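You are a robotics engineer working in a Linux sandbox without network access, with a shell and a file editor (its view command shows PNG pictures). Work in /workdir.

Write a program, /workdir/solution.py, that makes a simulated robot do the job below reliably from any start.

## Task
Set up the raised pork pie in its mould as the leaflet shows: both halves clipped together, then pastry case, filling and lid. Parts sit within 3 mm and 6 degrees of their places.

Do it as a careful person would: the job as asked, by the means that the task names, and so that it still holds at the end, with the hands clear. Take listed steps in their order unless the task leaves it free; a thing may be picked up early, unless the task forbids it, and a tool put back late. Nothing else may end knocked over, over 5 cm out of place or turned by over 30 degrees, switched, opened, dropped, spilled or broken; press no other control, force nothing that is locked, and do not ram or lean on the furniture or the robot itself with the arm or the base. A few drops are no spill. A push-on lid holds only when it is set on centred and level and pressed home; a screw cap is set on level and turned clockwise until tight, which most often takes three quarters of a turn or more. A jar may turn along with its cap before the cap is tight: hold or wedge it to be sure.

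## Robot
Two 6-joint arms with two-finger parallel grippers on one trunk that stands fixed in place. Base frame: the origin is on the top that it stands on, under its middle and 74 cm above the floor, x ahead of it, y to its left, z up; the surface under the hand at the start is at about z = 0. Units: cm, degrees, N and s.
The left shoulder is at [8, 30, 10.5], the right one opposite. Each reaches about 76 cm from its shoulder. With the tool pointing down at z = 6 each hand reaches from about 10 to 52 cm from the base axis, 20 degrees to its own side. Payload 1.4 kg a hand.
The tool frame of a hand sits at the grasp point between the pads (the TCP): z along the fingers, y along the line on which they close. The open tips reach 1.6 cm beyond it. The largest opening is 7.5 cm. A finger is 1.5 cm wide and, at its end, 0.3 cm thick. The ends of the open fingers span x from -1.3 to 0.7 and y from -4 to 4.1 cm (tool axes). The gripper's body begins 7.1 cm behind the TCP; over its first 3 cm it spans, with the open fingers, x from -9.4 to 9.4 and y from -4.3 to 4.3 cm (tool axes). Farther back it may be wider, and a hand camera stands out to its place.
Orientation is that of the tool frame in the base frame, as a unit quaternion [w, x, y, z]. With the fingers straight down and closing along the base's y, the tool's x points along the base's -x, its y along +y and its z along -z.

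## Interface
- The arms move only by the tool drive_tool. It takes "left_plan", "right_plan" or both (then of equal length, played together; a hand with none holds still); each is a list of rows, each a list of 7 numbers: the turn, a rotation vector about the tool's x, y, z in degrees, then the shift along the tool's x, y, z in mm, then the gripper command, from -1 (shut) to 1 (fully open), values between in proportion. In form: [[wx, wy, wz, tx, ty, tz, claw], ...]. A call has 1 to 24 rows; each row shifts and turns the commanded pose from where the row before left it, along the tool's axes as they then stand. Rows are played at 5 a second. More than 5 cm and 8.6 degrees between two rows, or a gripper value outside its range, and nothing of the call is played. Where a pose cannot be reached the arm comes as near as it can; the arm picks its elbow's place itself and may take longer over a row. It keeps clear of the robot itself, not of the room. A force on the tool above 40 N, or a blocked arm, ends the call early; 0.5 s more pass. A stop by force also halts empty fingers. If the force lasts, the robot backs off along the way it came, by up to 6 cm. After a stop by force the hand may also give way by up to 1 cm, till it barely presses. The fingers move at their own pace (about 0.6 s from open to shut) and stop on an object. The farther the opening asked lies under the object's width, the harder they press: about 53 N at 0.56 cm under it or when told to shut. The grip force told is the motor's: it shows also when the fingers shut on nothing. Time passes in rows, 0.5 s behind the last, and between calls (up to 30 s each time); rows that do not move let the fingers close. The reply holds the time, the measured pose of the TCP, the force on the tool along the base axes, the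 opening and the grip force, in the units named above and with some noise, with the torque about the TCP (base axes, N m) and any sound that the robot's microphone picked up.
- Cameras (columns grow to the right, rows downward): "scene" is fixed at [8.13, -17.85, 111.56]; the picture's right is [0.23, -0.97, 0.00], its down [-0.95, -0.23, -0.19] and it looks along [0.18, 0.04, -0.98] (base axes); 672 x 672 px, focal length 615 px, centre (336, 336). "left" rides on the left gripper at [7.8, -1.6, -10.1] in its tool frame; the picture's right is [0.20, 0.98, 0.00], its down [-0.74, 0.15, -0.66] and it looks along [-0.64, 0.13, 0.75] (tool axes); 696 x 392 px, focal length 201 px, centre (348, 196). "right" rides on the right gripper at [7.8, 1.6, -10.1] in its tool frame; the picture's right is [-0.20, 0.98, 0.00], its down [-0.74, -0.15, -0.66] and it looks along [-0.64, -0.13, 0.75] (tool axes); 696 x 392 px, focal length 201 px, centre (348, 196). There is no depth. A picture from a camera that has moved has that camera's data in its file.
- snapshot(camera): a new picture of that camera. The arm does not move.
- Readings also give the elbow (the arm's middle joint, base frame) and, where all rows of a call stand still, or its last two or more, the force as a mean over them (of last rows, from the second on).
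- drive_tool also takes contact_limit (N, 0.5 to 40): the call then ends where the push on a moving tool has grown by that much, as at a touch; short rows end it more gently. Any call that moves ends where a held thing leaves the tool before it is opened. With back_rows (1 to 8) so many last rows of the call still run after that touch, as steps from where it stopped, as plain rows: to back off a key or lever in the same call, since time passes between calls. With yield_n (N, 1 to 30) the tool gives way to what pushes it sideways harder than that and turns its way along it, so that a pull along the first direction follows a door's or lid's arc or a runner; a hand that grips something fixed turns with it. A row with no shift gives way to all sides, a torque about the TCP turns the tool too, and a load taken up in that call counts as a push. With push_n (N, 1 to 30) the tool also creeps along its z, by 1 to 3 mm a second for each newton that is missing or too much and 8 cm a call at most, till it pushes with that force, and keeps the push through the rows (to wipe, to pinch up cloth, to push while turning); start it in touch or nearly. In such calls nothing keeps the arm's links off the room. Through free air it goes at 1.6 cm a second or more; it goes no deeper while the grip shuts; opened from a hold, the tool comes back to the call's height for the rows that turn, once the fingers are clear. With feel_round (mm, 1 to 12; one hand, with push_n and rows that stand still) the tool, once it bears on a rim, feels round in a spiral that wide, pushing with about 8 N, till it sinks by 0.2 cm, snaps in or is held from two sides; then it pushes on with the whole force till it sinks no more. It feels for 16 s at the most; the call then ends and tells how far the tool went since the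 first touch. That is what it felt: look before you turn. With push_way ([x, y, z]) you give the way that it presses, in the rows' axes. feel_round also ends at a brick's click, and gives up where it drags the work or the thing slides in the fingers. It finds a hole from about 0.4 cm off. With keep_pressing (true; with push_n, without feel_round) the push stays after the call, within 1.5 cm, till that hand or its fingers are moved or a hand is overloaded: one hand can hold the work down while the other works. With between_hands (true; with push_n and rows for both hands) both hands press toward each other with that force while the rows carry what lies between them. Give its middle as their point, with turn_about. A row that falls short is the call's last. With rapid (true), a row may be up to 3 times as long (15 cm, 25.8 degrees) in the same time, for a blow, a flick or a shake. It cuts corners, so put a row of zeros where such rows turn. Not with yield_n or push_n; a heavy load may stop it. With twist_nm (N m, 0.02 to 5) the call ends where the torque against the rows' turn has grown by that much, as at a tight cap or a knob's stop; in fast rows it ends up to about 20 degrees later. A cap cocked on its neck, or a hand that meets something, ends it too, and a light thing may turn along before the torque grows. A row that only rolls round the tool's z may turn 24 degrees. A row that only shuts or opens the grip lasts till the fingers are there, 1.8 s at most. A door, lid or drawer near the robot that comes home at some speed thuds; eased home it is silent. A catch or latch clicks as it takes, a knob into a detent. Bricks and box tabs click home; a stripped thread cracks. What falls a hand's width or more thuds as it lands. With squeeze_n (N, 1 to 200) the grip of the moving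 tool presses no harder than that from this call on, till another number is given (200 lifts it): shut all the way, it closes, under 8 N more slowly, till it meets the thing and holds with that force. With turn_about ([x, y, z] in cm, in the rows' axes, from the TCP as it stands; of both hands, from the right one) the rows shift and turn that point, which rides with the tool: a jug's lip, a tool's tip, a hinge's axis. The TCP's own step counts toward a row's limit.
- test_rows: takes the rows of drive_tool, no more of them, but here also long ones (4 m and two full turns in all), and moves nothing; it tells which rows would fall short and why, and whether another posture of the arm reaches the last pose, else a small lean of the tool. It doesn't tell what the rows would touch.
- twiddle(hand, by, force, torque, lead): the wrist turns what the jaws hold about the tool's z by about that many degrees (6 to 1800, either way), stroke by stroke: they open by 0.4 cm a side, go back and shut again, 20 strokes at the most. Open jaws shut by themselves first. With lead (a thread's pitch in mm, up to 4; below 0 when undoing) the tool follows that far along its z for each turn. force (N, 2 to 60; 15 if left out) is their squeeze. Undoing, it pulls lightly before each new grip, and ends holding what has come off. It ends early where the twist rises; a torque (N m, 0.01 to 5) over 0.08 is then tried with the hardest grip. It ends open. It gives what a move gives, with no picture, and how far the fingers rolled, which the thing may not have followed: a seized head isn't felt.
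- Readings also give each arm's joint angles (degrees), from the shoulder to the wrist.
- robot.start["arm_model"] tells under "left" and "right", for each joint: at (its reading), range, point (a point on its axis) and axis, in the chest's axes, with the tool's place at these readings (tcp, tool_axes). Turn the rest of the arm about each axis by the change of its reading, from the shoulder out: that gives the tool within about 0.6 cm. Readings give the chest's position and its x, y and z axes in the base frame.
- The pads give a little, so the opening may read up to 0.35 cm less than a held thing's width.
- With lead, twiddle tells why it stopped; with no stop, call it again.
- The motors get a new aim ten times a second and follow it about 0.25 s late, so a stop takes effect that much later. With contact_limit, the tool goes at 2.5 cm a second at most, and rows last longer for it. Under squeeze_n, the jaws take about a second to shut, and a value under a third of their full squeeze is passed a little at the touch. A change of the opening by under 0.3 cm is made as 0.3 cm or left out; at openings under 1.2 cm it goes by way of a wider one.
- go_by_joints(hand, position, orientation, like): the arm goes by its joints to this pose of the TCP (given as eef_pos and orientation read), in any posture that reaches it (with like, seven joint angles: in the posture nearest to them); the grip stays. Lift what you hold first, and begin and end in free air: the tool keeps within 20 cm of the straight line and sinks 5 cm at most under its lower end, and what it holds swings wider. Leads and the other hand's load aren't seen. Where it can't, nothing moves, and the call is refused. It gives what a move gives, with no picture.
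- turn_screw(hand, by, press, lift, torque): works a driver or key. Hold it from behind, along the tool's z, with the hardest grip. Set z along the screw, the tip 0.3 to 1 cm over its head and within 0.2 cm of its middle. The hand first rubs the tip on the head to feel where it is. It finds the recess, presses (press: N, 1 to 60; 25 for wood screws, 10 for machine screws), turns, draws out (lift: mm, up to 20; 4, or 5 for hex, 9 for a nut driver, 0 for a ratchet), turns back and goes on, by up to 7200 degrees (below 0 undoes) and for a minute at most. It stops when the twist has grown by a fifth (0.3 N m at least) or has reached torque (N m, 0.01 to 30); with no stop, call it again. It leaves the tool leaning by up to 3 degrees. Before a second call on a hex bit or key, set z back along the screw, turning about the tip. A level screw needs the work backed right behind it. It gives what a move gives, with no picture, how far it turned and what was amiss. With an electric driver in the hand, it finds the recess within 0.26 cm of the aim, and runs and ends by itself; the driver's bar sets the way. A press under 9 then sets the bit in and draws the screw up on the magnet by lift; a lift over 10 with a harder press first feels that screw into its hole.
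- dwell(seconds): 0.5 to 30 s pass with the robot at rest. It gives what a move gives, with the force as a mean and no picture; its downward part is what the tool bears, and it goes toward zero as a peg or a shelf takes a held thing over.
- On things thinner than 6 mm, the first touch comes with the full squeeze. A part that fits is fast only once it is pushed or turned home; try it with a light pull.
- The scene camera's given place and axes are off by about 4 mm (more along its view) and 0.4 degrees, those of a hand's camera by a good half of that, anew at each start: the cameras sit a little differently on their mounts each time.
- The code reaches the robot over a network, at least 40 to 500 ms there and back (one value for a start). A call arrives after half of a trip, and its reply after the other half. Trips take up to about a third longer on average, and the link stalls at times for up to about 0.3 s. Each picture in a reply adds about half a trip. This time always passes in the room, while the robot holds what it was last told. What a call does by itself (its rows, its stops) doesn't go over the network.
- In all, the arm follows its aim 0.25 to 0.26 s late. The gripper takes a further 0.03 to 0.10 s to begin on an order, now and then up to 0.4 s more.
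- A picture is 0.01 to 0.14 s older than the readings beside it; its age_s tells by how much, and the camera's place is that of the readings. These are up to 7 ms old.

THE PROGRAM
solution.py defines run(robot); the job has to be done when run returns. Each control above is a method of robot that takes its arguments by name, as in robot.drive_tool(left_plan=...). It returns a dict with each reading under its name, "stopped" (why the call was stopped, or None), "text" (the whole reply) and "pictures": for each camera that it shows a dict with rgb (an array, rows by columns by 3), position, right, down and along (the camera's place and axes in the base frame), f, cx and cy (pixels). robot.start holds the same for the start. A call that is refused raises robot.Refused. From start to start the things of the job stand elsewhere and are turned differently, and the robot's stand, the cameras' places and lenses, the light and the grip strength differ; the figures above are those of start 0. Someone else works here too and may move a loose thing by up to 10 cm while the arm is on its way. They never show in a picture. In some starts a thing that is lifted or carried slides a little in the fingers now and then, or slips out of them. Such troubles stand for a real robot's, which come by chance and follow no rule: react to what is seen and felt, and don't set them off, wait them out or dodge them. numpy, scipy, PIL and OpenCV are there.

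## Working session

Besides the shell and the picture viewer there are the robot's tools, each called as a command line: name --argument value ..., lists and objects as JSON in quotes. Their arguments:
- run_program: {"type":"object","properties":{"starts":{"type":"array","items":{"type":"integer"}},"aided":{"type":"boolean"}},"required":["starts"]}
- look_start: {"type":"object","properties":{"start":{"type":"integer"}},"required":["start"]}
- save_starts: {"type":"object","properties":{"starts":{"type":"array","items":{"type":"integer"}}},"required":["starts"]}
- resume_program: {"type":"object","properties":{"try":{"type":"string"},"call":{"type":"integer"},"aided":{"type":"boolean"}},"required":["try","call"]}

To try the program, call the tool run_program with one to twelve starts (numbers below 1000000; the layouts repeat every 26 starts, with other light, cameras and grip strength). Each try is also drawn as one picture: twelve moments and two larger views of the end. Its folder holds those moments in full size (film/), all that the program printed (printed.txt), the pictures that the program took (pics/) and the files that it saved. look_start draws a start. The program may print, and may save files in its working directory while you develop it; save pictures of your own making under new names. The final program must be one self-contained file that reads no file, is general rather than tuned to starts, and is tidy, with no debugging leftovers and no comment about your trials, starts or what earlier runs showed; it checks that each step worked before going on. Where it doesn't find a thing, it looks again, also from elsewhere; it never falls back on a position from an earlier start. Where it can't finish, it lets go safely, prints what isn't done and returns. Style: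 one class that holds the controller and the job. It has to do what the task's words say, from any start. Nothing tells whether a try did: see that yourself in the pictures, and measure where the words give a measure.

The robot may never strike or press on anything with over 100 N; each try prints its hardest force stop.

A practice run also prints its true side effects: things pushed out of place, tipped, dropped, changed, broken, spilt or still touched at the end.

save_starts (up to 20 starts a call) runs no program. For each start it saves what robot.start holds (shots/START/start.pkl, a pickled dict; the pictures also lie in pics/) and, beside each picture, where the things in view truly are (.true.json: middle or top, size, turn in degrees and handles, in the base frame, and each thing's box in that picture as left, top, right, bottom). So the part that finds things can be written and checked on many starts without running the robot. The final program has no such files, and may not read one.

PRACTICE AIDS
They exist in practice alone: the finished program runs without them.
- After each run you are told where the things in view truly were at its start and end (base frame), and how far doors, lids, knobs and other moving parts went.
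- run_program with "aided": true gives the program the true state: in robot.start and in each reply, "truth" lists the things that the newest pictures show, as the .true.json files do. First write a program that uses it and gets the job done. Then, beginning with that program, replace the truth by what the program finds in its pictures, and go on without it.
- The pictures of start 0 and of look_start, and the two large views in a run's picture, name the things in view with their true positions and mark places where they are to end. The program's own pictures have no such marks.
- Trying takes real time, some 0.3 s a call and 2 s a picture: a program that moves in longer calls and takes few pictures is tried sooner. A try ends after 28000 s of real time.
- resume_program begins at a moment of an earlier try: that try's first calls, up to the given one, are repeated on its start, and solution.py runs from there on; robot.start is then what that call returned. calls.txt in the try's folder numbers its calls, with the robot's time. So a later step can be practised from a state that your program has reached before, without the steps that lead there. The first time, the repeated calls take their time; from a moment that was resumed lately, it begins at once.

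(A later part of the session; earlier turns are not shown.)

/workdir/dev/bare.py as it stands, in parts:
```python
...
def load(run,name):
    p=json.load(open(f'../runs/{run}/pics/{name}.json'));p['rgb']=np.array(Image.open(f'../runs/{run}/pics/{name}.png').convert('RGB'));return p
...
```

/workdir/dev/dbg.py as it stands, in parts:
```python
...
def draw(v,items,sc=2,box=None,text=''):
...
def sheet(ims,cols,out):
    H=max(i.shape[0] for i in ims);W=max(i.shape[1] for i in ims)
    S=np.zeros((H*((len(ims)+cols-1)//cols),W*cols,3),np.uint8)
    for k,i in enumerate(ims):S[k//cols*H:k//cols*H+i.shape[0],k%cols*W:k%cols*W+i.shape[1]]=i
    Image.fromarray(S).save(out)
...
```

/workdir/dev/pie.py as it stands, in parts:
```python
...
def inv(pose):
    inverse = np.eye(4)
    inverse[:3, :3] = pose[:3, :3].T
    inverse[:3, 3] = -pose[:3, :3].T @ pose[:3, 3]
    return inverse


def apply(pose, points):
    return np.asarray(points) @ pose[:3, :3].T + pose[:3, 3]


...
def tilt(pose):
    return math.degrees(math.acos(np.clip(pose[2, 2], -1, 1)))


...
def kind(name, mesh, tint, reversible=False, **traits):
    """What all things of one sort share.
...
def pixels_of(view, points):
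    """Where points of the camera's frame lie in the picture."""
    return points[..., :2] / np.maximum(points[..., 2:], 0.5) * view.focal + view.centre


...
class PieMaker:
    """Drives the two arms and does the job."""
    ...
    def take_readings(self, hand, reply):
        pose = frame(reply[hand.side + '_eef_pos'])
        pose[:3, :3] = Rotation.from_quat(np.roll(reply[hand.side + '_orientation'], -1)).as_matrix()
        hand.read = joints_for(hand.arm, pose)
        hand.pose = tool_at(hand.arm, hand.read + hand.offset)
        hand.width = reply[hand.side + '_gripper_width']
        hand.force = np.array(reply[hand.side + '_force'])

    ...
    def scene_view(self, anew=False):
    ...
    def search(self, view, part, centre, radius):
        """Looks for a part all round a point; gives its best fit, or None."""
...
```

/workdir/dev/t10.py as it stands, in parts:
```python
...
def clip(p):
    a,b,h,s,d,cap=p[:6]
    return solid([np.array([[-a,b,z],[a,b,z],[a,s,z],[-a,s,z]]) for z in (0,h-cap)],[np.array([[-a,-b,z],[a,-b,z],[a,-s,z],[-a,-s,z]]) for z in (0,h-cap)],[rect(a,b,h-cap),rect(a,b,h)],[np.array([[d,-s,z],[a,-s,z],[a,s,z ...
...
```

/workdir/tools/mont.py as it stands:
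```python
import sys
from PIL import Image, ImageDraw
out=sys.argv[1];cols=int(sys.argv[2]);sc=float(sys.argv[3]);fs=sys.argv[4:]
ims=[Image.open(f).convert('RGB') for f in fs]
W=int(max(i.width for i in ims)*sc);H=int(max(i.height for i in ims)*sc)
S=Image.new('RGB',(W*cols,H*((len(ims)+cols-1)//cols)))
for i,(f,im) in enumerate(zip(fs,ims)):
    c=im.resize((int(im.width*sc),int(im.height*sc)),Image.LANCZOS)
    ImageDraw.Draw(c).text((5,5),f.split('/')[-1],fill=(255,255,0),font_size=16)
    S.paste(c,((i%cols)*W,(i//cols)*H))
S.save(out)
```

```bash
cd /workdir; ls runs/032_start106 runs/032_start106/ov | head -30; tools/mont.py /tmp/m.png 2 1.0 runs/032_start106/ov/007.jpg runs/032_start129/ov/007.jpg 2>&1 | tail -2; ls runs/032_start129/ov | head; cat tools/log.sh; cat dev/harness.py | head -150
```

```text
runs/032_start106:
calls.pkl
calls.txt
dev.log
film
film.png
ov
pics
printed.txt
solution.py
states.pkl

runs/032_start106/ov:
007.jpg
010.jpg
012.jpg
014.jpg
015.jpg
018.jpg
021.jpg
023.jpg
025.jpg
028.jpg
032.jpg
036.jpg
040.jpg
043.jpg
045.jpg
047.jpg
049.jpg
bash: line 593: tools/mont.py: Permission denied
007.jpg
011.jpg
013.jpg
015.jpg
017.jpg
020.jpg
022.jpg
024.jpg
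026.jpg
030.jpg
#!/bin/sh
# log.sh run from to : compact log
awk -v a=${2:-0} -v b=${3:-99999} '$1>=a && $1<=b' runs/$1*/dev.log | grep -v "${SKIP:-glide\|nudge\|stay}" | sed 's/look \([rl]\) fix/\1/; s/ brd//; s/  */ /g; s/-0\.0\([] |)]\)/0\1/g; s/0\.0\([] |)]\)/0\1/g;s/\([^0-9]\)0\./\1./g' | cut -c1-${W:-200}
"""dev only: records replies, logs what the controller does, saves overlays."""
import pickle,traceback,time,os,zlib,json
from dbg import *
import pie
class Rec:
    def __init__(s,robot):s.r=robot;s.start=robot.start;s.Refused=robot.Refused;s.drop=None;s.calls=[];s.truth=robot.start.get('truth');s.last=robot.start
    def __getattr__(s,n):
        def f(**k):
            key=[q for q in k if q.endswith('_plan')]
            drop=n=='drive_tool' and s.drop is not None and s.drop[0]-len(k[key[0]])<=0
            if n=='drive_tool' and s.drop is not None:
                s.drop[0]-=len(k[key[0]])
                if drop:
                    for row in k[key[0]][-3:]:row[6]=s.drop[1]
                    s.drop=None
            r=getattr(s.r,n)(**k)
            if drop:r=dict(r);r['stopped']='injected: the held thing left the tool'
            s.calls.append((n,k,r));s.truth=r.get('truth') or s.truth
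            if 'clock' in r:s.last=r
            return r
        return f
class Replay:
    class Refused(Exception):pass
    def __init__(s,path):s.start,s.log=pickle.load(open(path,'rb'));s.i=0
    def __getattr__(s,n):
        def f(**k):
            if s.i>=len(s.log):raise SystemExit('end of log')
            m,k0,r=s.log[s.i];s.i+=1
            if m!=n or k.get('camera')!=k0.get('camera'):raise SystemExit(f'diverged at {s.i}')
            return r
        return f
def f6(T):return '[%.2f %.2f %.2f|%.1f %.1f %.1f]'%(*T[:3,3],*rotvec(T))
def nm(p):return p.kind.name.split()[1]
class Dev(pie.PieMaker):
    def __init__(s,robot,out='.'):
        s.out=out;s.f=open(out+'/dev.log','w');s.depth=0;s.n=0;s.states=[];os.makedirs(out+'/ov',exist_ok=True);super().__init__(robot);s.cfg=json.load(open('/workdir/dev/inject.json'));s.rng=np.random.default_rng(zlib.crc32(robot.start['pictures']['scene']['rgb'].tobytes()))
    def say(s,*a):print('%3d'%len(s.robot.calls),' '*s.depth,*a,file=s.f,flush=True)
    def save(s,v,items,text):
        v=pie.Record(**{**vars(v),'mask':None});k=len(s.robot.calls);cv2.imwrite(f'{s.out}/ov/{k:03d}.jpg',draw(v,items,2,None,f'{k} {text}')[...,::-1],[1,92])
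    def look(s,hand,*stages):
        before=hand.pose;s.view=None;watched=[p for ps,*_ in stages for p in ps];g=hand.part and hand.grasp
        try:return super().look(hand,*stages)
        finally:
            v=s.view;t=f'look {hand.side[0]} fix {norm(hand.pose[:3,3]-before[:3,3]):.2f} brd {s.bs:.2f}';T=s.robot.truth
            def err(kind,pose):
                e=T and vs_truth(s,pie.Record(kind=kind,pose=pose),T)
                return ' e(%.1f %.1f %.1f %.0f %d/%d)'%(*e[0],e[1],*e[2]) if e else ''
            items=[(BOARD,s.board,(0,255,255))]+[(p.kind.mesh,p.pose) for p in watched if p.pose is not None]
            if hand.part:
                t+=f' held {hand.support:.2f} at {f6(inv(s.base.pose)@hand.pose@hand.hold)}{err(hand.part.kind,hand.pose@hand.hold)} Fz{hand.force[2]}';items.append((hand.mesh,hand.pose@hand.hold,(0,0,255)))
                if hand.grasp is not g:t+=' SLID'+f6(hand.grasp@inv(g)) if sum(apart(hand.grasp,g))>.02 else ''
            for p in watched:
                if p.pose is None:continue
                q=inv(s.base.pose if p.placed else s.board)@p.pose
                t+=f' {nm(p)} {getattr(p,"support",0):.2f}/{getattr(p,"shown",0):.1f}[%.2f %.2f %.1f]'%(*q[:2,3],heading(q))+(err(p.kind,p.pose) if not hand.part and p is watched[-1] else '')
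            s.say(t)
            if v is not None:s.save(v,items,'')
            s.states.append(dict(call=len(s.robot.calls),side=hand.side,cam=hand.pose@hand.mount,tool=hand.pose,width=hand.width,board=s.board,held=hand.part and (nm(hand.part),hand.pose@hand.hold),grasp=g,parts=[(nm(p),p.pose,p.placed) for p in s.standing()]))
    def snapshot(s,c):s.view=super().snapshot(c);return s.view
    bs=0
    def register(s,*a,**k):r=super().register(*a,**k);s.bs=r.support;return r
    def inspect(s,hand,part):
        r=super().inspect(hand,part);e=s.robot.truth and vs_truth(s,part,s.robot.truth)
        s.say('inspect',nm(part),'%.2f'%s.rating,f6(inv(s.board)@part.pose),'e(%.1f %.1f %.1f %.0f %d/%d)'%(*e[0],e[1],*e[2]) if e else '');s.save(s.view,[(BOARD,s.board,(0,255,255)),(part.kind.mesh,part.pose)],'inspect');return r
    def seated_fit(s,v,p):r=super().seated_fit(v,p);s.rating=r.rating;p.support=r.support;return r
    def resting_fit(s,*a):r=super().resting_fit(*a);s.rating=r.rating;return r
    def check_unmoved(s,v,p):
        super().check_unmoved(v,p);s.say(' unmoved' if p.placed else 'DOUBT moved',nm(p),'s%.2f'%p.support,f6(inv(s.base.pose)@p.pose))
    def take_stock(s,v):
        super().take_stock(v);t=[]
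        for p in [s.base]+s.parts:
            if p.placed or any(p is h.part for h in s.hands):continue
            e=p.pose is not None and s.robot.truth and vs_truth(s,p,s.robot.truth)
            if p.pose is None:t.append(nm(p)+' MISSING')
            elif e and (norm(e[0])>1.4 or abs(e[1])>8 or abs(e[2][0]-e[2][1])>9):t.append(f'{nm(p)} off {e[0].round(0)} {e[1]:.0f} {e[2]}')
        s.say('stock',*t);s.save(v,[(BOARD,s.board,(0,255,255))]+[(p.kind.mesh,p.pose) for p in s.standing()],'stock')
    def choose_take(s,part):
        t=super().choose_take(part)
        if not t:s.say('take',nm(part),'NONE');return t
        s.say('take',nm(part),t.hand.side,'%.1f'%t.cost,f6(t.on_part@POINTING_DOWN),'TRUE-UP' if not hasattr(t,'seat') else 'aside' if t.seat is None else '',joints_for(t.hand.arm,part.pose@t.on_part).round());return t
    def nudge(s,hand,turn,*a,**k):
        r=hand.read;super().nudge(hand,turn,*a,**k);s.say(' nudge',' '.join('J%d %.2f(%+.2f)'%(i+1,turn[i],hand.read[i]-r[i]-turn[i]) for i in range(6) if turn[i] or abs(hand.read[i]-r[i])>.15))
    def glide(s,hand,*goals,**k):
        super().glide(hand,*goals,**k);s.say(' glide',hand.side[0],len(goals),goals[-1][:3,3].round(),'miss',hand.pose[:3,3]-goals[-1][:3,3])
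    def set_fingers(s,hand,o,*a,**k):
        super().set_fingers(hand,o,*a,**k);s.say('fingers',round(o,2),'->',hand.width,s.robot.last[hand.side+'_grasp_force'],'N')
    def back_off(s):
        import sys;s.setbacks+=1;s.say('SETBACK',sys.exc_info()[1]);super().back_off()
    def check_stay(s,v,part):
        s.focus(v,[part]);a=rated_fit(v,part.kind,part.pose,FLAT,.2).support;b=s.search(v,part,part.pose[:3,3],14) if a<.55 else None
        s.say(' stay',nm(part),'%.2f'%a,b and '%.2f at %.1f'%(b.rating,norm(apply(b.pose-part.pose,part.kind.centre))));super().check_stay(v,part)
    def is_seated(s,part):
        r=super().is_seated(part)
        if s.is_at_mould(part):s.say('SEATED',nm(part),part.placed,'s%.2f'%getattr(part,'support',0),'%.2f %.1f'%s.misfit(part),f6(inv(s.base.pose)@part.pose),'TRUE',true_on_base(s.robot.truth))
        return r
    def sweep(s,hand,stops):
        k=hand.part and nm(hand.part)
        if k and s.cfg.get(k) and tilt(hand.pose@hand.hold)<30 and hand.grip.rest is None and any(hand.grip is g for g in hand.part.kind.grips):
            s.cfg[k]-=1;s.inject=s.rng.uniform(*s.cfg.get('frac',(.3,1)))
        super().sweep(hand,stops)
    inject=0
    def step(s):
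        if s.setbacks>=s.cfg.get('max',7):raise RuntimeError('too many setbacks')
        if s.cfg.get('until') and s.to_do() and nm(s.next_part())==s.cfg['until']:raise RuntimeError('far enough')
        super().step()
    setbacks=0
    def hunt(s,part):
        s.say('HUNT',nm(part));s.setbacks+=2;super().hunt(part)
    def facing_fit(s,v,part,pose):
        r=super().facing_fit(v,part,pose);s.say(' facing','x',r.pose[:3,0].round(1),'z',r.pose[:3,2].round(1),'s%.2f'%r.support);return r
    def play(s,hand,aims,**k):
        if s.inject:
            aims=aims[:max(4,int(len(aims)*s.inject))];s.say('INJECT',nm(hand.part),'%.2f'%s.inject);s.inject=0;s.setbacks-=1
            if len(aims)%24 in(1,2):aims=aims[:-2]
            s.robot.drop=[len(aims),min(1,(hand.grip.width+1.5)/3.75-1)]
            try:super().play(hand,aims,**k)
            finally:hand.aim=np.clip(aims[-1],JOINT_LOW+1,JOINT_HIGH-1)
        super().play(hand,aims,**k)
        for line in s.robot.last['text'].split('\n'):
            if any(w in line.lower() for w in('sound','heard','microphone','short','click','thud')):s.say('!!',line[:200])
def go(robot,out='.',main=None):
    r=Rec(robot);m=Dev(r,out)
    try:main(m) if main else m.run()
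    except Exception as e:
        m.say(traceback.format_exc());print('FAILED',repr(e)[:300])
    finally:
        if not isinstance(robot,Replay):pickle.dump((r.start,r.calls),open(out+'/calls.pkl','wb'))
        pickle.dump(m.states,open(out+'/states.pkl','wb'))
```

```bash
cd /workdir; SKIP="stay\|nudge" W=150 tools/log.sh 032_start106 195 300 | tail -50; ls runs/032_start106/ov | tail -22 | tr '\n' ' '; python3 tools/mont.py /tmp/m.png 2 0.6 runs/032_start106/ov/007.jpg runs/032_start129/ov/007.jpg
```

```text
204 stock filling MISSING
205 r .22 .91
206 glide r 1 [23. -9. 20.] miss [-.06 -.18 -.12]
207 stock filling MISSING
208 r .36 .91
210 glide r 1 [ 23. -51. 20.] miss [.24 .28 .42]
211 stock filling MISSING
212 r 1.00 .89
214 glide r 2 [-11. -51. 16.] miss [.06 .06 .2 ]
216 glide l 2 [33. 30. 20.] miss [ .08 -.09 -.08]
217 stock filling MISSING
218 l .35 .83
219 glide l 1 [23. 9. 20.] miss [-.06 .05 -.15]
220 stock filling MISSING
221 l 1.11 .85
223 glide l 1 [23. 51. 20.] miss [.24 .43 .08]
224 stock filling MISSING
225 l .00 .00
225 SETBACK the pork filling is not in sight
226 glide l 2 [ 1. 57. 16.] miss [-. -.04 .1 ]
227 stock filling MISSING
227 take filling NONE
229 glide r 2 [ 29. -26. 12.] miss [-.08 -.14 -.17]
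230 r .07 .91 base .74/.6[-.01 .03 0] e(0 0 -.1 0 0/0)
230 SETBACK the pork filling is not where it was
231 glide r 1 [ 28. -26. 16.] miss [ .02 -.02 -.1 ]
233 glide r 2 [-11. -51. 16.] miss [ .18 -.22 .34]
234 stock filling MISSING
234 HUNT filling
236 glide r 2 [ 33. -30. 20.] miss [ .03 .05 -.09]
237 stock filling MISSING
238 r .05 .91
239 glide r 1 [23. -9. 20.] miss [ .02 -.04 -.12]
240 stock filling MISSING
241 r .14 .90
243 glide r 1 [ 23. -51. 20.] miss [.04 .09 .17]
244 stock filling MISSING
245 r .07 .89
247 glide r 2 [-11. -51. 16.] miss [ .13 -.02 .15]
249 glide l 2 [33. 30. 20.] miss [-.04 -.02 -.11]
250 stock filling MISSING
251 l .03 .84
252 glide l 1 [23. 9. 20.] miss [-.02 .18 .1 ]
253 stock filling MISSING
254 l .06 .84
256 glide l 1 [23. 51. 20.] miss [ .25 .19 -.01]
257 stock filling MISSING
258 l .00 .00
258 SETBACK the pork filling is not in sight
258 Traceback (most recent call last):
212.jpg 217.jpg 218.jpg 220.jpg 221.jpg 224.jpg 225.jpg 227.jpg 230.jpg 234.jpg 237.jpg 238.jpg 240.jpg 241.jpg 244.jpg 245.jpg 250.jpg 251.jpg 253.jpg 254.jpg 257.jpg 258.jpg 
```

View /tmp/m.png

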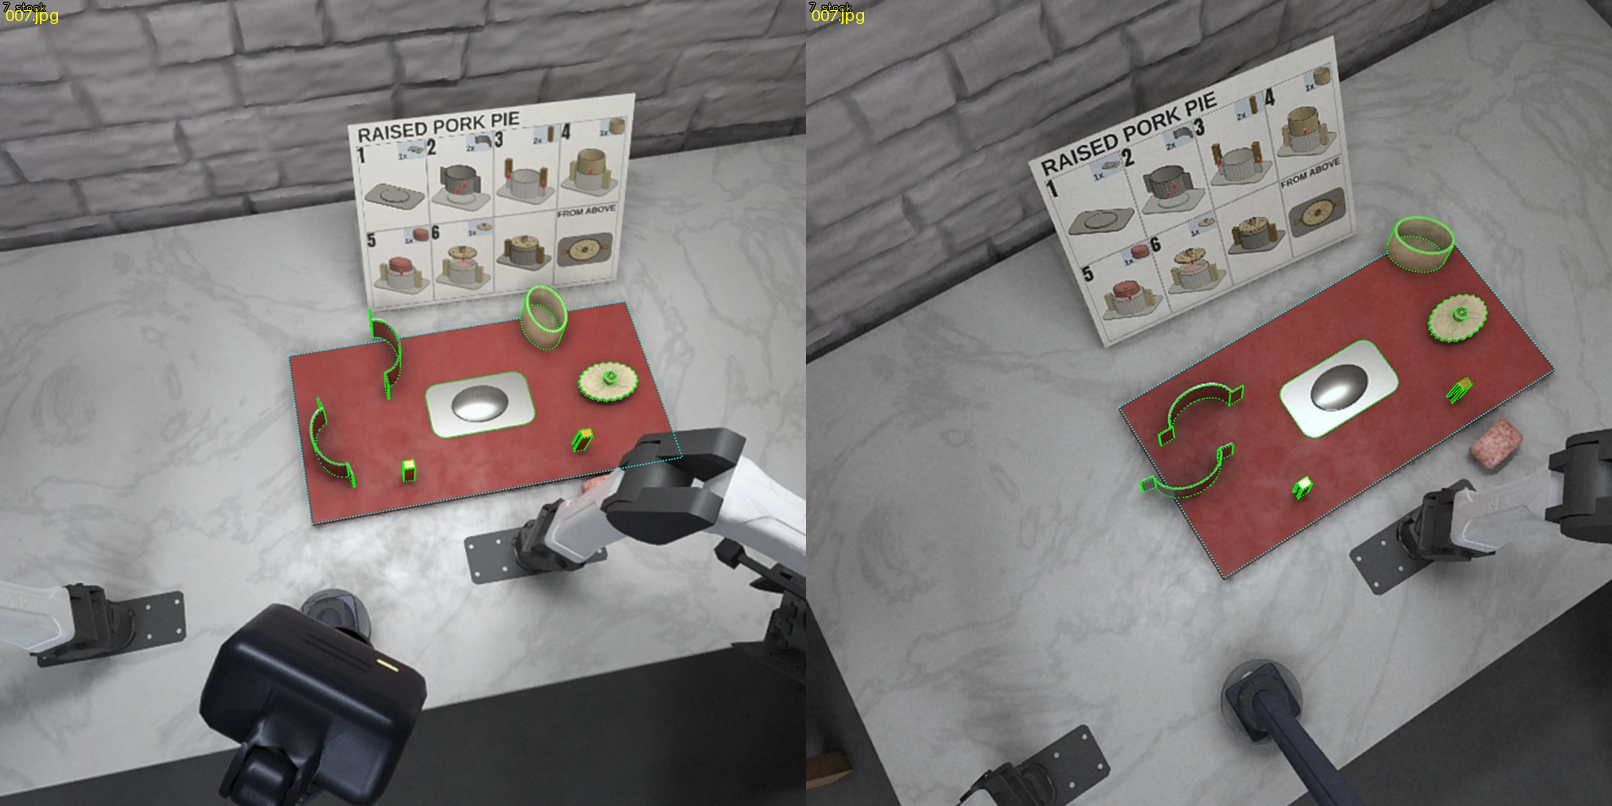

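```bash
cd /workdir; R=runs/032_start106/ov; python3 tools/mont.py /tmp/m.png 3 0.42 $R/204.jpg $R/207.jpg $R/211.jpg $R/205.jpg $R/208.jpg $R/212.jpg; cat dev/t_stock.py; cat dev/t_scene.py; cat dev/rep.py; sed -n 1,60p dev/dbg.py
```

```text
"""first full survey of recorded runs: t_stock.py RUN.."""
import sys,pickle,glob,time
from dbg import *
class Fake:
    def __init__(s,st,r):s.start=st;s.r=r
    def snapshot(s,camera):return s.r
def first(d):
    st,calls=pickle.load(open(d+'/calls.pkl','rb'));sc=[i for i,c in enumerate(calls) if c[1].get('camera')=='scene']
    i=sc[2];m=PieMaker(Fake(st,calls[i][2]));last=[c[2] for c in calls[:i] if c[0]=='drive_tool'][-1]
    for h in m.hands:m.take_readings(h,last)
    return m,m.scene_view(True),calls[i][2].get('truth')
if __name__=='__main__':
  for run in sys.argv[1:]:
   for d in sorted(glob.glob(f'/workdir/runs/{run}')):
    m,v,th=first(d);t=time.time();m.take_stock(v);out=[];good=[]
    for p in [m.base]+m.parts:
        n=p.kind.name.split()[1]
        if p.pose is None:out.append(n+' MISSING');continue
        m.focus(v,[p]);r=rated_fit(v,p.kind,p.pose,RESTING,.3).rating;e=th and vs_truth(m,p,th);good.append('%.2f'%r)
        if e and (norm(e[0])>1.3 or abs(e[1])>8 or abs(e[2][0]-e[2][1])>9):out.append(f'{n} {e[0]} {e[1]:.0f} {e[2]} r{r:.2f}')
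    print(d[14:],'%.0fs'%(time.time()-t),' '.join(good),'|','; '.join(out),flush=True)
import sys,pickle,json,time
from dbg import *
class Fake:
    def __init__(s,st):s.start=st
    def snapshot(s,camera):return s.start
for s in map(int,sys.argv[1:]):
    st=pickle.load(open(f'../shots/{s}/start.pkl','rb'));th=json.load(open(f'../shots/{s}/pics/000_scene.true.json'))['things']
    m=PieMaker(Fake(st));t=time.time()
    try:v=m.scene_view(True)
    except Setback as e:print(s,e);continue
    m.take_stock(v);out=[];good=[]
    for p in [m.base]+m.parts:
        n=p.kind.name.split()[1]
        if p.pose is None:out.append(n+' MISSING');continue
        m.focus(v,[p]);r=rated_fit(v,p.kind,p.pose,RESTING,.3).rating;e=vs_truth(m,p,th);good.append('%.2f'%r)
        if e and (norm(e[0])>1.4 or abs(e[1])>8 or abs(e[2][0]-e[2][1])>9):out.append(f'{n} {e[0]} {e[1]:.0f} {e[2]} r{r:.2f}')
    print(s,'%.0fs'%(time.time()-t),' '.join(good),'|','; '.join(out),flush=True)
    q=pixels_of(v,apply(inv(v.pose)@m.board,oblong(-38,38,-22,18,0)));lo=np.maximum(q.min(0),0);hi=q.max(0)
    im=draw(v,[(BOARD,m.board,(0,255,255))]+[(p.kind.mesh,p.pose) for p in m.standing()],2,(*lo,*hi),str(s));cv2.imwrite(f'/tmp/sc_{s}.png',im[...,::-1])
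"""replay helper: world(run) -> iterate looks with a PieMaker set to the recorded state"""
import sys,pickle,glob
from dbg import *
class Fake:
    def __init__(s,st):s.start=st
KK={k.name.split()[1]:k for k in(BASE,HALF,CLIP,CASE,FILLING,LID)}
def looks(run):
    d=glob.glob(f'/workdir/runs/{run}')+glob.glob(f'/workdir/runs/{run}*');d=d[0];st,calls=pickle.load(open(d+'/calls.pkl','rb'));m=PieMaker(Fake(st))
    for s in pickle.load(open(d+'/states.pkl','rb')):
        r=calls[s['call']-1][2]
        if s['side'] not in r.get('pictures',{}):continue
        h=[h for h in m.hands if h.side==s['side']][0];m.board=s['board'];todo=list(s['parts'])
        for o in m.hands:o.part=None
        for p in [m.base]+m.parts:
            e=next((e for e in todo if e[0]==p.kind.name.split()[1]),None);p.pose,p.placed=None,False
            if e:p.pose,p.placed=e[1:];todo=[x for x in todo if x is not e]
        h.pose,h.width,h.mount=s['tool'],s['width'],inv(s['tool'])@s['cam'];h.read=joints_for(h.arm,h.pose);h.offset=np.zeros(6)
        v=view_of(r['pictures'][s['side']],m.gains[s['side']]);v.pose=s['cam'];v.covers=v.blockers=[]
        v.riders=[(a,inv(h.mount)@b) for a,b in m.hand_covers(h)]
        if s['held']:
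            k=KK[s['held'][0]];h.part=next(p for p in m.parts if p.kind is k and p.pose is None);h.hold=inv(h.pose)@s['held'][1];h.grasp=s['grasp'];h.mesh=k.mesh;h.sunk=h.bumped=False
        yield s['call'],m,h,v,r.get('truth'),s
from pie import *
from PIL import Image
np.set_printoptions(precision=2,suppress=True,linewidth=200)
def draw(v,items,sc=2,box=None,text=''):
    im=cv2.resize(np.clip(v.image,0,255).astype(np.uint8),None,fx=sc,fy=sc,interpolation=cv2.INTER_CUBIC)
    for m,T,*col in items:
        P,D=outline(v,m,T,2.5);P=apply(T,P);P=P[in_sight(v,P,[(a,b) for a,b,*_ in items if b is not T])]
        for q in (pixels_of(v,apply(inv(v.pose),P))+.5)*sc-.5:
            cv2.circle(im,(int(round(q[0]*16)),int(round(q[1]*16))),10 if sc<4 else 18,col[0] if col else (0,255,0),-1,cv2.LINE_AA,4)
    if box is not None: im=np.ascontiguousarray(im[int(box[1]*sc):int(box[3]*sc),int(box[0]*sc):int(box[2]*sc)])
    if text:cv2.putText(im,text,(4,18),0,.6,(0,0,0),4);cv2.putText(im,text,(4,18),0,.6,(255,255,0),1)
    return im
def sheet(ims,cols,out):
    H=max(i.shape[0] for i in ims);W=max(i.shape[1] for i in ims)
    S=np.zeros((H*((len(ims)+cols-1)//cols),W*cols,3),np.uint8)
    for k,i in enumerate(ims):S[k//cols*H:k//cols*H+i.shape[0],k%cols*W:k%cols*W+i.shape[1]]=i
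    Image.fromarray(S).save(out)
def vs_truth(m,part,things,rel=True):
    """position error (cm, board-relative), yaw error, (tilt, true tilt)"""
    b=[t for t in things if 'board' in t['name']]
    A=frame((*b[0]['centre'][:2],0),(0,0,b[0]['yaw']))@inv(m.board) if b else np.eye(4)
    b=[t for t in things if 'base' in t['name']]
    if rel and b and part.kind is not BASE and m.base.pose is not None and norm((part.pose-m.base.pose)[:2,3])<9:
        A=frame((*b[0]['centre'][:2],1.5),(0,0,b[0]['yaw']))@inv(m.base.pose)
    P=A@part.pose;mid=part.kind.mesh.middle.copy()
    if part.kind is LID:mid[2]=1.4
    c=apply(P,mid);ts=[t for t in things if t['name']==part.kind.name]
    if not ts:return None
    t=min(ts,key=lambda t:norm(c-t['centre']));per=360 if part.kind in(HALF,CLIP) and t['tilt']<60 else 180
    return c-t['centre'],(heading(P)-t['yaw']+per/2)%per-per/2,(round(tilt(P)),t['tilt'])
def true_on_base(T):
    b=[t for t in T or [] if t['name']=='mould base']
    if not b:return ''
    B=inv(frame((*b[0]['centre'][:2],1.5),(0,0,b[0]['yaw'])));out=[]
    for t in T:
        n=t['name'].split()[1];c=apply(B,t['centre'])
        if n in('base','prep') or abs(c[0])>8 or abs(c[1])>4.5:continue
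        want={'half':(0,1.65,2.9),'clip':(6.15,0,3.1),'case':(0,0,3.5),'filling':(0,0,3.25),'lid':(0,0,7.0)}[n]
        d=c-np.array(want)*(np.sign(c[0]) or 1,np.sign(c[1]) or 1,1)
        out.append('%s(%.2g %.2g %.1f %d/%d)'%(n[:3],*d.round(2)+0.,(t['yaw']-b[0]['yaw']+90)%180-90,t['tilt']))
    return ' '.join(out)
```

View /tmp/m.png

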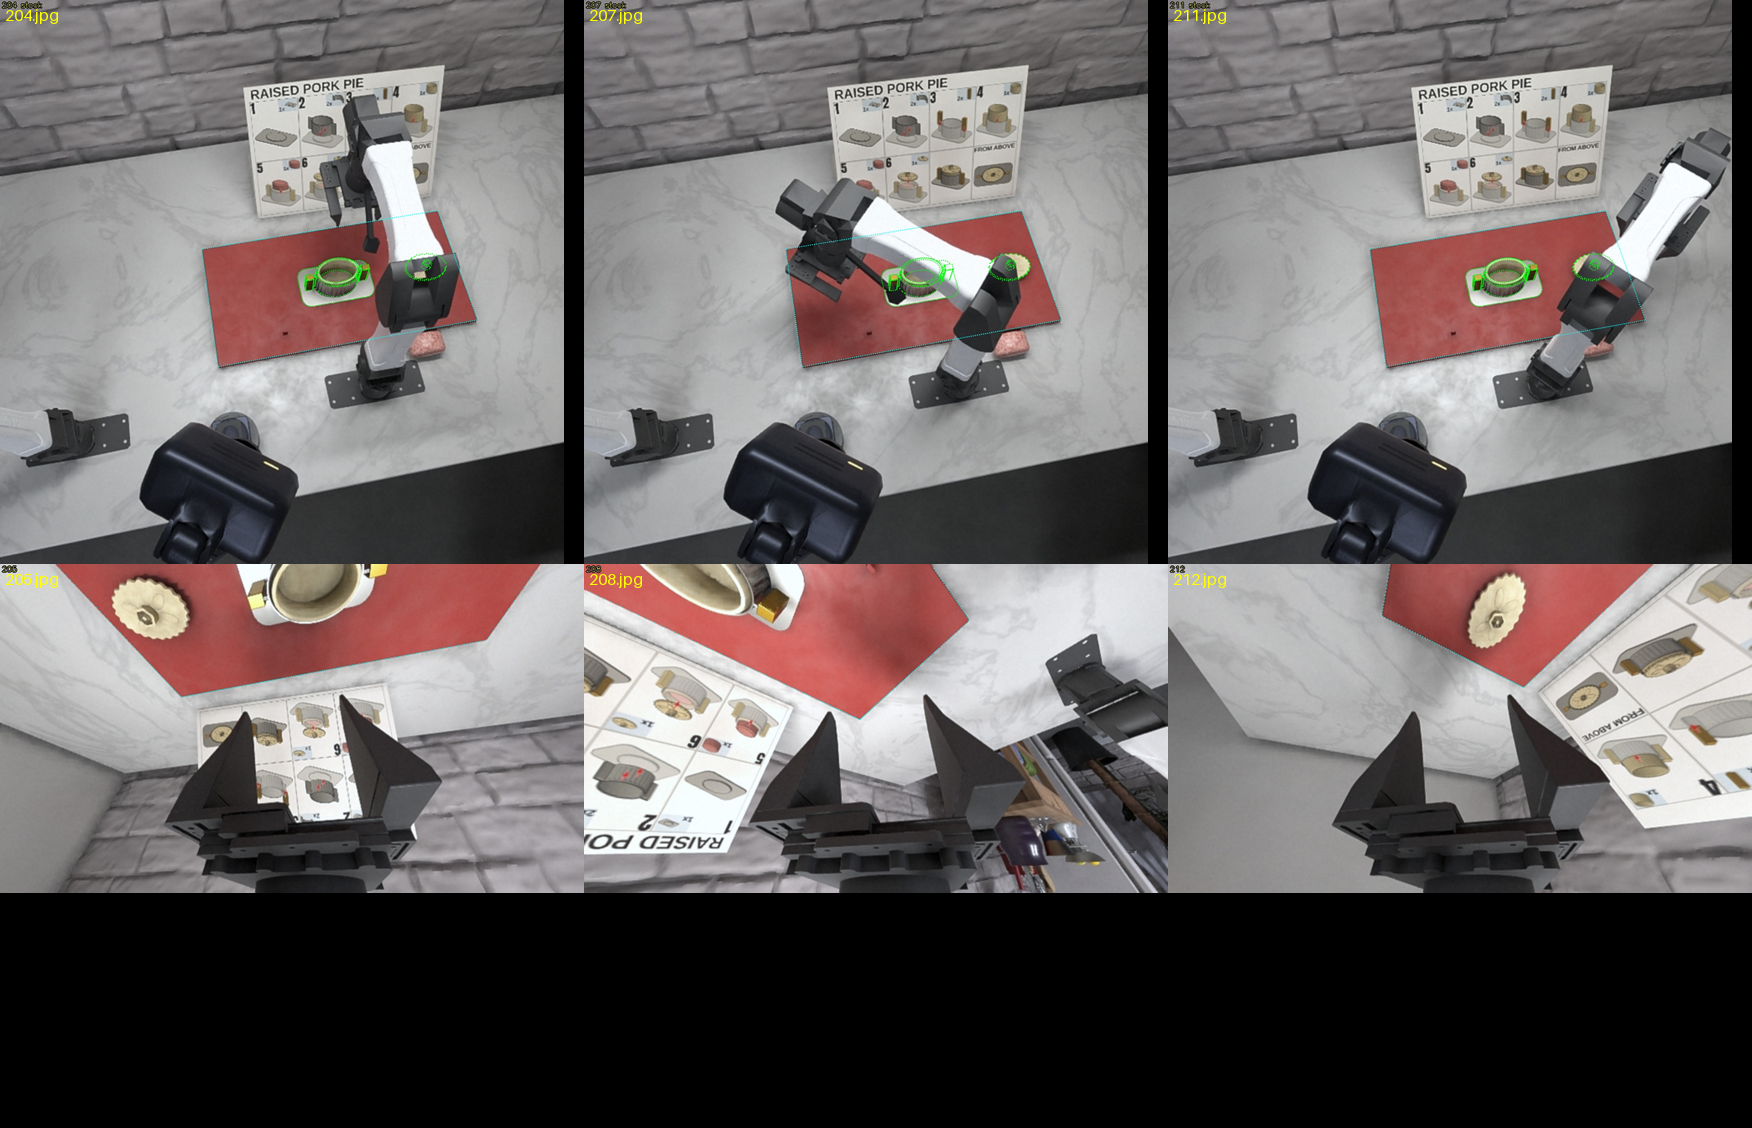

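```bash
cd /workdir/dev; export OMP_NUM_THREADS=1; cat > t_find.py <<'EOF'
"""t_find.py RUN kind call.. : search for a kind in recorded scene pictures"""
import sys,pickle,glob,time
from dbg import *
class Fake:
    def __init__(s,st):s.start=st
    def snapshot(s,camera):return s.r
d=glob.glob(f'/workdir/runs/{sys.argv[1]}*')[0];st,calls=pickle.load(open(d+'/calls.pkl','rb'));ims=[]
states=pickle.load(open(d+'/states.pkl','rb'))
for c in map(int,sys.argv[3:]):
    f=Fake(st);f.r=calls[c-1][2];m=PieMaker(f);last=[x[2] for x in calls[:c] if x[0]=='drive_tool'][-1]
    for h in m.hands:m.take_readings(h,last)
    v=m.scene_view(True);s=[s for s in states if s['call']<c]
    if s:
        todo=list(s[-1]['parts']);A=m.board@inv(s[-1]['board'])
        for p in [m.base]+m.parts:
            e=next((e for e in todo if e[0]==p.kind.name.split()[1]),None)
            if e:p.pose,p.placed=A@e[1],e[2];todo=[x for x in todo if x is not e]
    p=next(p for p in m.parts if sys.argv[2] in p.kind.name);p.pose=None
    r=m.search(v,p,m.board[:3,3],44)
    print(c,r and 'rating %.2f sup %.2f shown %.2f tint %.2f'%(r.rating,r.support,r.shown,r.tinted),r and apply(r.pose,p.kind.centre),r and round(tilt(r.pose)))
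    ims.append(draw(v,[(a,b,(255,0,255)) for a,b in v.covers]+([(p.kind.mesh,r.pose)] if r else []),2,(300,250,672,560),str(c)))
sheet(ims,3,'/tmp/m.png')
EOF
python3 t_find.py 032_start106 filling 7 204 207 211 217; cp /tmp/m.png /tmp/m1.png;  python3 t_find.py 032_start129 filling 7
```

```text
7 rating 0.12 sup 0.36 shown 0.89 tint 0.32 [ 41.04 -13.49   3.45] 0
204 rating 0.00 sup 0.03 shown 0.81 tint 0.11 [ 16.53 -20.75   5.08] 90
207 rating 0.01 sup 0.05 shown 0.81 tint 0.23 [ 15.55 -20.35   3.45] 0
211 rating 0.01 sup 0.05 shown 0.65 tint 0.29 [ 15.58 -21.07   5.08] 90
217 rating 0.06 sup 0.17 shown 0.34 tint 0.64 [ 26.57 -44.69   4.25] 0
7 rating 0.14 sup 0.37 shown 1.00 tint 0.38 [30.1  -8.98  3.45] 0
```

View /tmp/m1.png

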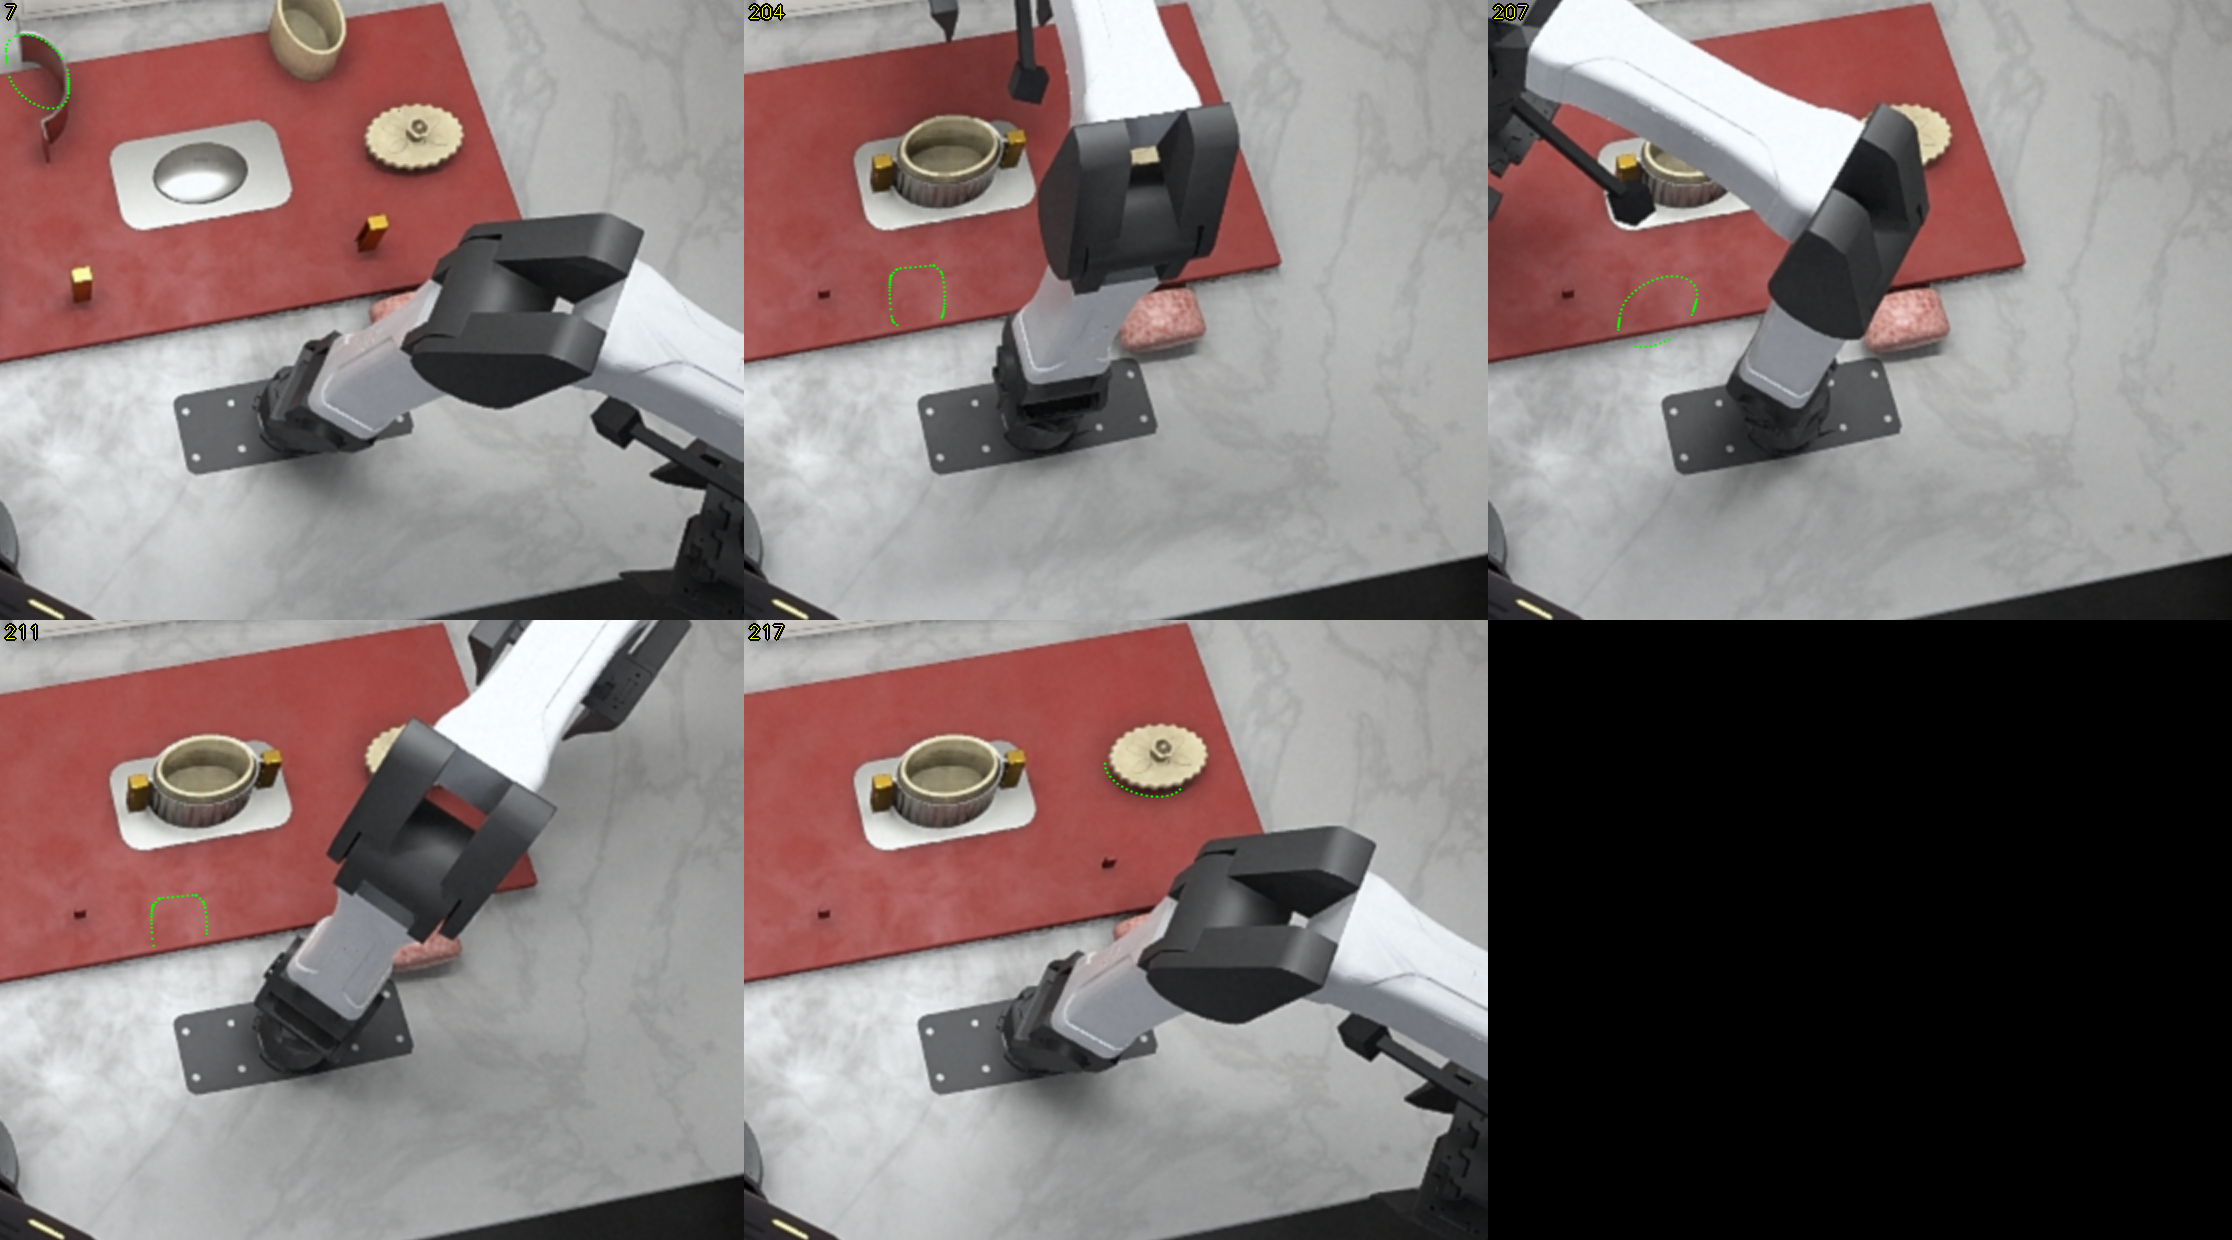

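```bash
cd /workdir/dev; export OMP_NUM_THREADS=1; cat > t_cov.py <<'EOF'
"""t_cov.py RUN call.. : covers on recorded scene pictures"""
import sys,pickle,glob,time
from dbg import *
class Fake:
    def __init__(s,st):s.start=st
    def snapshot(s,camera):return s.r
ims=[]
for a in sys.argv[1:]:
  run,cs=a.split(':')
  d=glob.glob(f'/workdir/runs/{run}*')[0];st,calls=pickle.load(open(d+'/calls.pkl','rb'))
  for c in map(int,cs.split(',')):
    f=Fake(st);f.r=calls[c-1][2];m=PieMaker(f);last=[x[2] for x in calls[:c] if x[0]=='drive_tool'][-1]
    for h in m.hands:m.take_readings(h,last)
    v=m.scene_view(True);im=cv2.resize(np.clip(v.image*1.2,0,255).astype(np.uint8),None,fx=2,fy=2,interpolation=cv2.INTER_CUBIC)
    for mesh,pose in v.covers:
        q=(pixels_of(v,apply(inv(v.pose)@pose,mesh.corners))*2).round().astype(np.int32)
        cv2.polylines(im,[cv2.convexHull(q)],True,(255,0,255),1)
    ims.append(im[300:1200,544:])
sheet(ims,3,'/tmp/m.png')
EOF
python3 t_cov.py 032_start106:7,204,207,211 032_start129:7 032_start104:7; sed -n 60,214p ../src/a_geometry.py
```

```text
def unit(vectors):
    return vectors / (norm(vectors)[..., None] + 1e-12)


def turned_about(pose, point, turn):
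    """The pose turned by a rotation vector of the room about a point of the room."""
    return frame(point, turn) @ frame(-np.asarray(point)) @ pose


def swung(pose, point, start, end):
    """The pose turned about a point, so that one direction of the room goes over into another."""
    axis = np.cross(start, end)
    return turned_about(pose, point, unit(axis) * math.degrees(math.atan2(norm(axis), start @ end)))


def apart(first, second):
    """Distance and angle between two poses."""
    step = inv(first) @ second
    return norm(step[:3, 3]), norm(rotvec(step))


def heading(pose):
    return math.degrees(math.atan2(pose[1, 0], pose[0, 0]))


def tilt(pose):
    return math.degrees(math.acos(np.clip(pose[2, 2], -1, 1)))


def levelled(pose, height):
    return frame((*pose[:2, 3], height), (0, 0, heading(pose)))


def laid_flat(pose, point):
    """The pose turned about a point till the steepest of its axes is vertical."""
    axis = np.abs(pose[2, :3]).argmax()
    return swung(pose, point, pose[:3, axis] * np.sign(pose[2, axis]), UP)


def is_flat(pose):
    return np.abs(pose[2, :3]).max() > math.cos(math.radians(1.5))


def ramp(value, low, high):
    return np.clip((value - low) / (high - low), 0, 1)


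def square_grid(half, step):
    marks = np.arange(-half, half + step / 2, step)
    return np.array([(x, y, 0) for x in marks for y in marks])


def eased(length, pace, braking):
    """Shares of a way, in steps up to `pace` long that grow from a creep and shrink to one."""
    for count in itertools.count(2):
        steps = np.minimum(pace, 0.25 * np.minimum(1.7 ** np.arange(count),
                                                   braking ** np.arange(count)[::-1]))
        if steps.sum() >= length:
            return np.cumsum(steps) / steps.sum()


# ---------------------------------------------------------------- arms

# Joints: turret, shoulder, elbow, wrist pitch, wrist side, wrist roll.
JOINT_LOW = np.array([-140, -80, 28, -88, -88, -118.0])
JOINT_HIGH = np.array([140, 110, 170, 88, 88, 118.0])
FRICTION = np.array([0.27, 0.5, 0.55, 0.35, 0.3, 0.4])  # how far a joint trails its aim
RUN_UP = 0.6  # a joint that sticks makes no turn shorter than this
SHOULDER, WRIST = [1], [3, 4, 5]
POINTING_DOWN = np.diag([-1.0, 1, -1, 1])


def arm_geometry(start, side):
    model = start['arm_model'][side]
    points = np.array(model['point']) + start['chest position']
    tool = frame(np.array(model['tcp']) + start['chest position'])
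    tool[:3, :3] = np.array(model['tool_axes']).T
    roll_axis = np.array(model['axis'][6])
    wrist = points[6] + roll_axis * ((points[5] - points[6]) @ roll_axis)
    upper, fore = points[3] - points[1], points[4] - points[3]
    return Record(foot=np.r_[points[0, :2], points[1, 2]], out=norm((points[1] - points[0])[:2]),
                  upper=norm(upper), fore=norm(fore), link=norm(wrist - points[4]),
                  bend=math.degrees(math.acos(unit(upper) @ unit(fore))) - model['at'][3],
                  wrist=apply(inv(tool), wrist))


def joints_for(arm, pose):
    """Joint angles for a pose of the tool; out of reach, the elbow comes out past its limit."""
    x, y, z = (pose[:3, :3] @ arm.wrist + pose[:3, 3] - arm.foot).tolist()
    turret = math.atan2(y, x)
    c, s = math.cos(turret), math.sin(turret)
    radial, sideways, up = (np.array([[c, s, 0], [-s, c, 0], [0, 0, 1]]) @ pose[:3, :3]).tolist()
    pitch = (math.atan2(radial[2], up[2]) + 0.5) % math.tau - 0.5
    c, s = math.cos(pitch), math.sin(pitch)
    side = -math.asin(max(-1, min(1, sideways[2])))
    roll = math.atan2(s * up[1] - c * radial[1], c * radial[0] - s * up[0])
    reach, rise = math.hypot(x, y) - arm.out - arm.link * s, z - arm.link * c
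    fold = (reach ** 2 + rise ** 2 - arm.upper ** 2 - arm.fore ** 2) / (2 * arm.upper * arm.fore)
    fold = math.acos(max(-1, min(1, fold)))
    shoulder = math.atan2(reach, rise) - math.atan2(
        arm.fore * math.sin(fold), arm.upper + arm.fore * math.cos(fold))
    elbow = fold - math.radians(arm.bend)
    return np.degrees([turret, shoulder, elbow, pitch - shoulder - elbow, side, roll])


def links_at(arm, joints):
    """Frames of the upper arm, forearm, wrist link and tool."""
    upper = frame(arm.foot, (0, 0, joints[0])) @ frame((arm.out, 0, 0), (0, joints[1], 0))
    fore = upper @ frame((0, 0, arm.upper), (0, joints[2] + arm.bend, 0))
    link = fore @ frame((0, 0, arm.fore), (0, joints[3] - arm.bend, 0))
    wrist = link @ frame((0, 0, arm.link), (joints[4], 0, 0)) @ spin(z=joints[5])
    return upper, fore, link, wrist @ frame(-arm.wrist)


def tool_at(arm, joints):
    return links_at(arm, joints)[-1]


def slack(arm, pose):
    """How far the joint nearest to a limit is from it at this pose."""
    joints = joints_for(arm, pose)
    return min((joints - JOINT_LOW).min(), (JOINT_HIGH - joints).min())


def within_reach(arm, pose, margin=3):
    """The pose, leaning away from the arm's foot as far as it takes to reach it."""
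    turret = math.radians(joints_for(arm, pose)[0])
    axis = np.array([math.sin(turret), -math.cos(turret), 0])
    best, most = pose, -math.inf
    for lean in range(0, 46, 3):
        leaning = turned_about(pose, pose[:3, 3], lean * axis)
        spare = slack(arm, leaning)
        if spare > most + 0.5 or spare >= margin:
            best, most = leaning, spare
        if spare >= margin:
            break
    return best


def poses_between(arm, start, end, shares):
    """Poses on the way: the tool swings round the arm's foot and turns as the joints do."""
    ends = []
    for pose in (start, end):
        x, y, z = pose[:3, 3] - arm.foot
        ends.append(np.r_[math.atan2(y, x), math.hypot(x, y), z, joints_for(arm, pose)])
    poses = []
    for share in shares:
        bearing, radius, height, *joints = ends[0] + share * (ends[1] - ends[0])
        pose = tool_at(arm, joints)
        pose[:3, 3] = arm.foot + (radius * math.cos(bearing), radius * math.sin(bearing), height)
        poses.append(within_reach(arm, pose, margin=0))
    return poses
```

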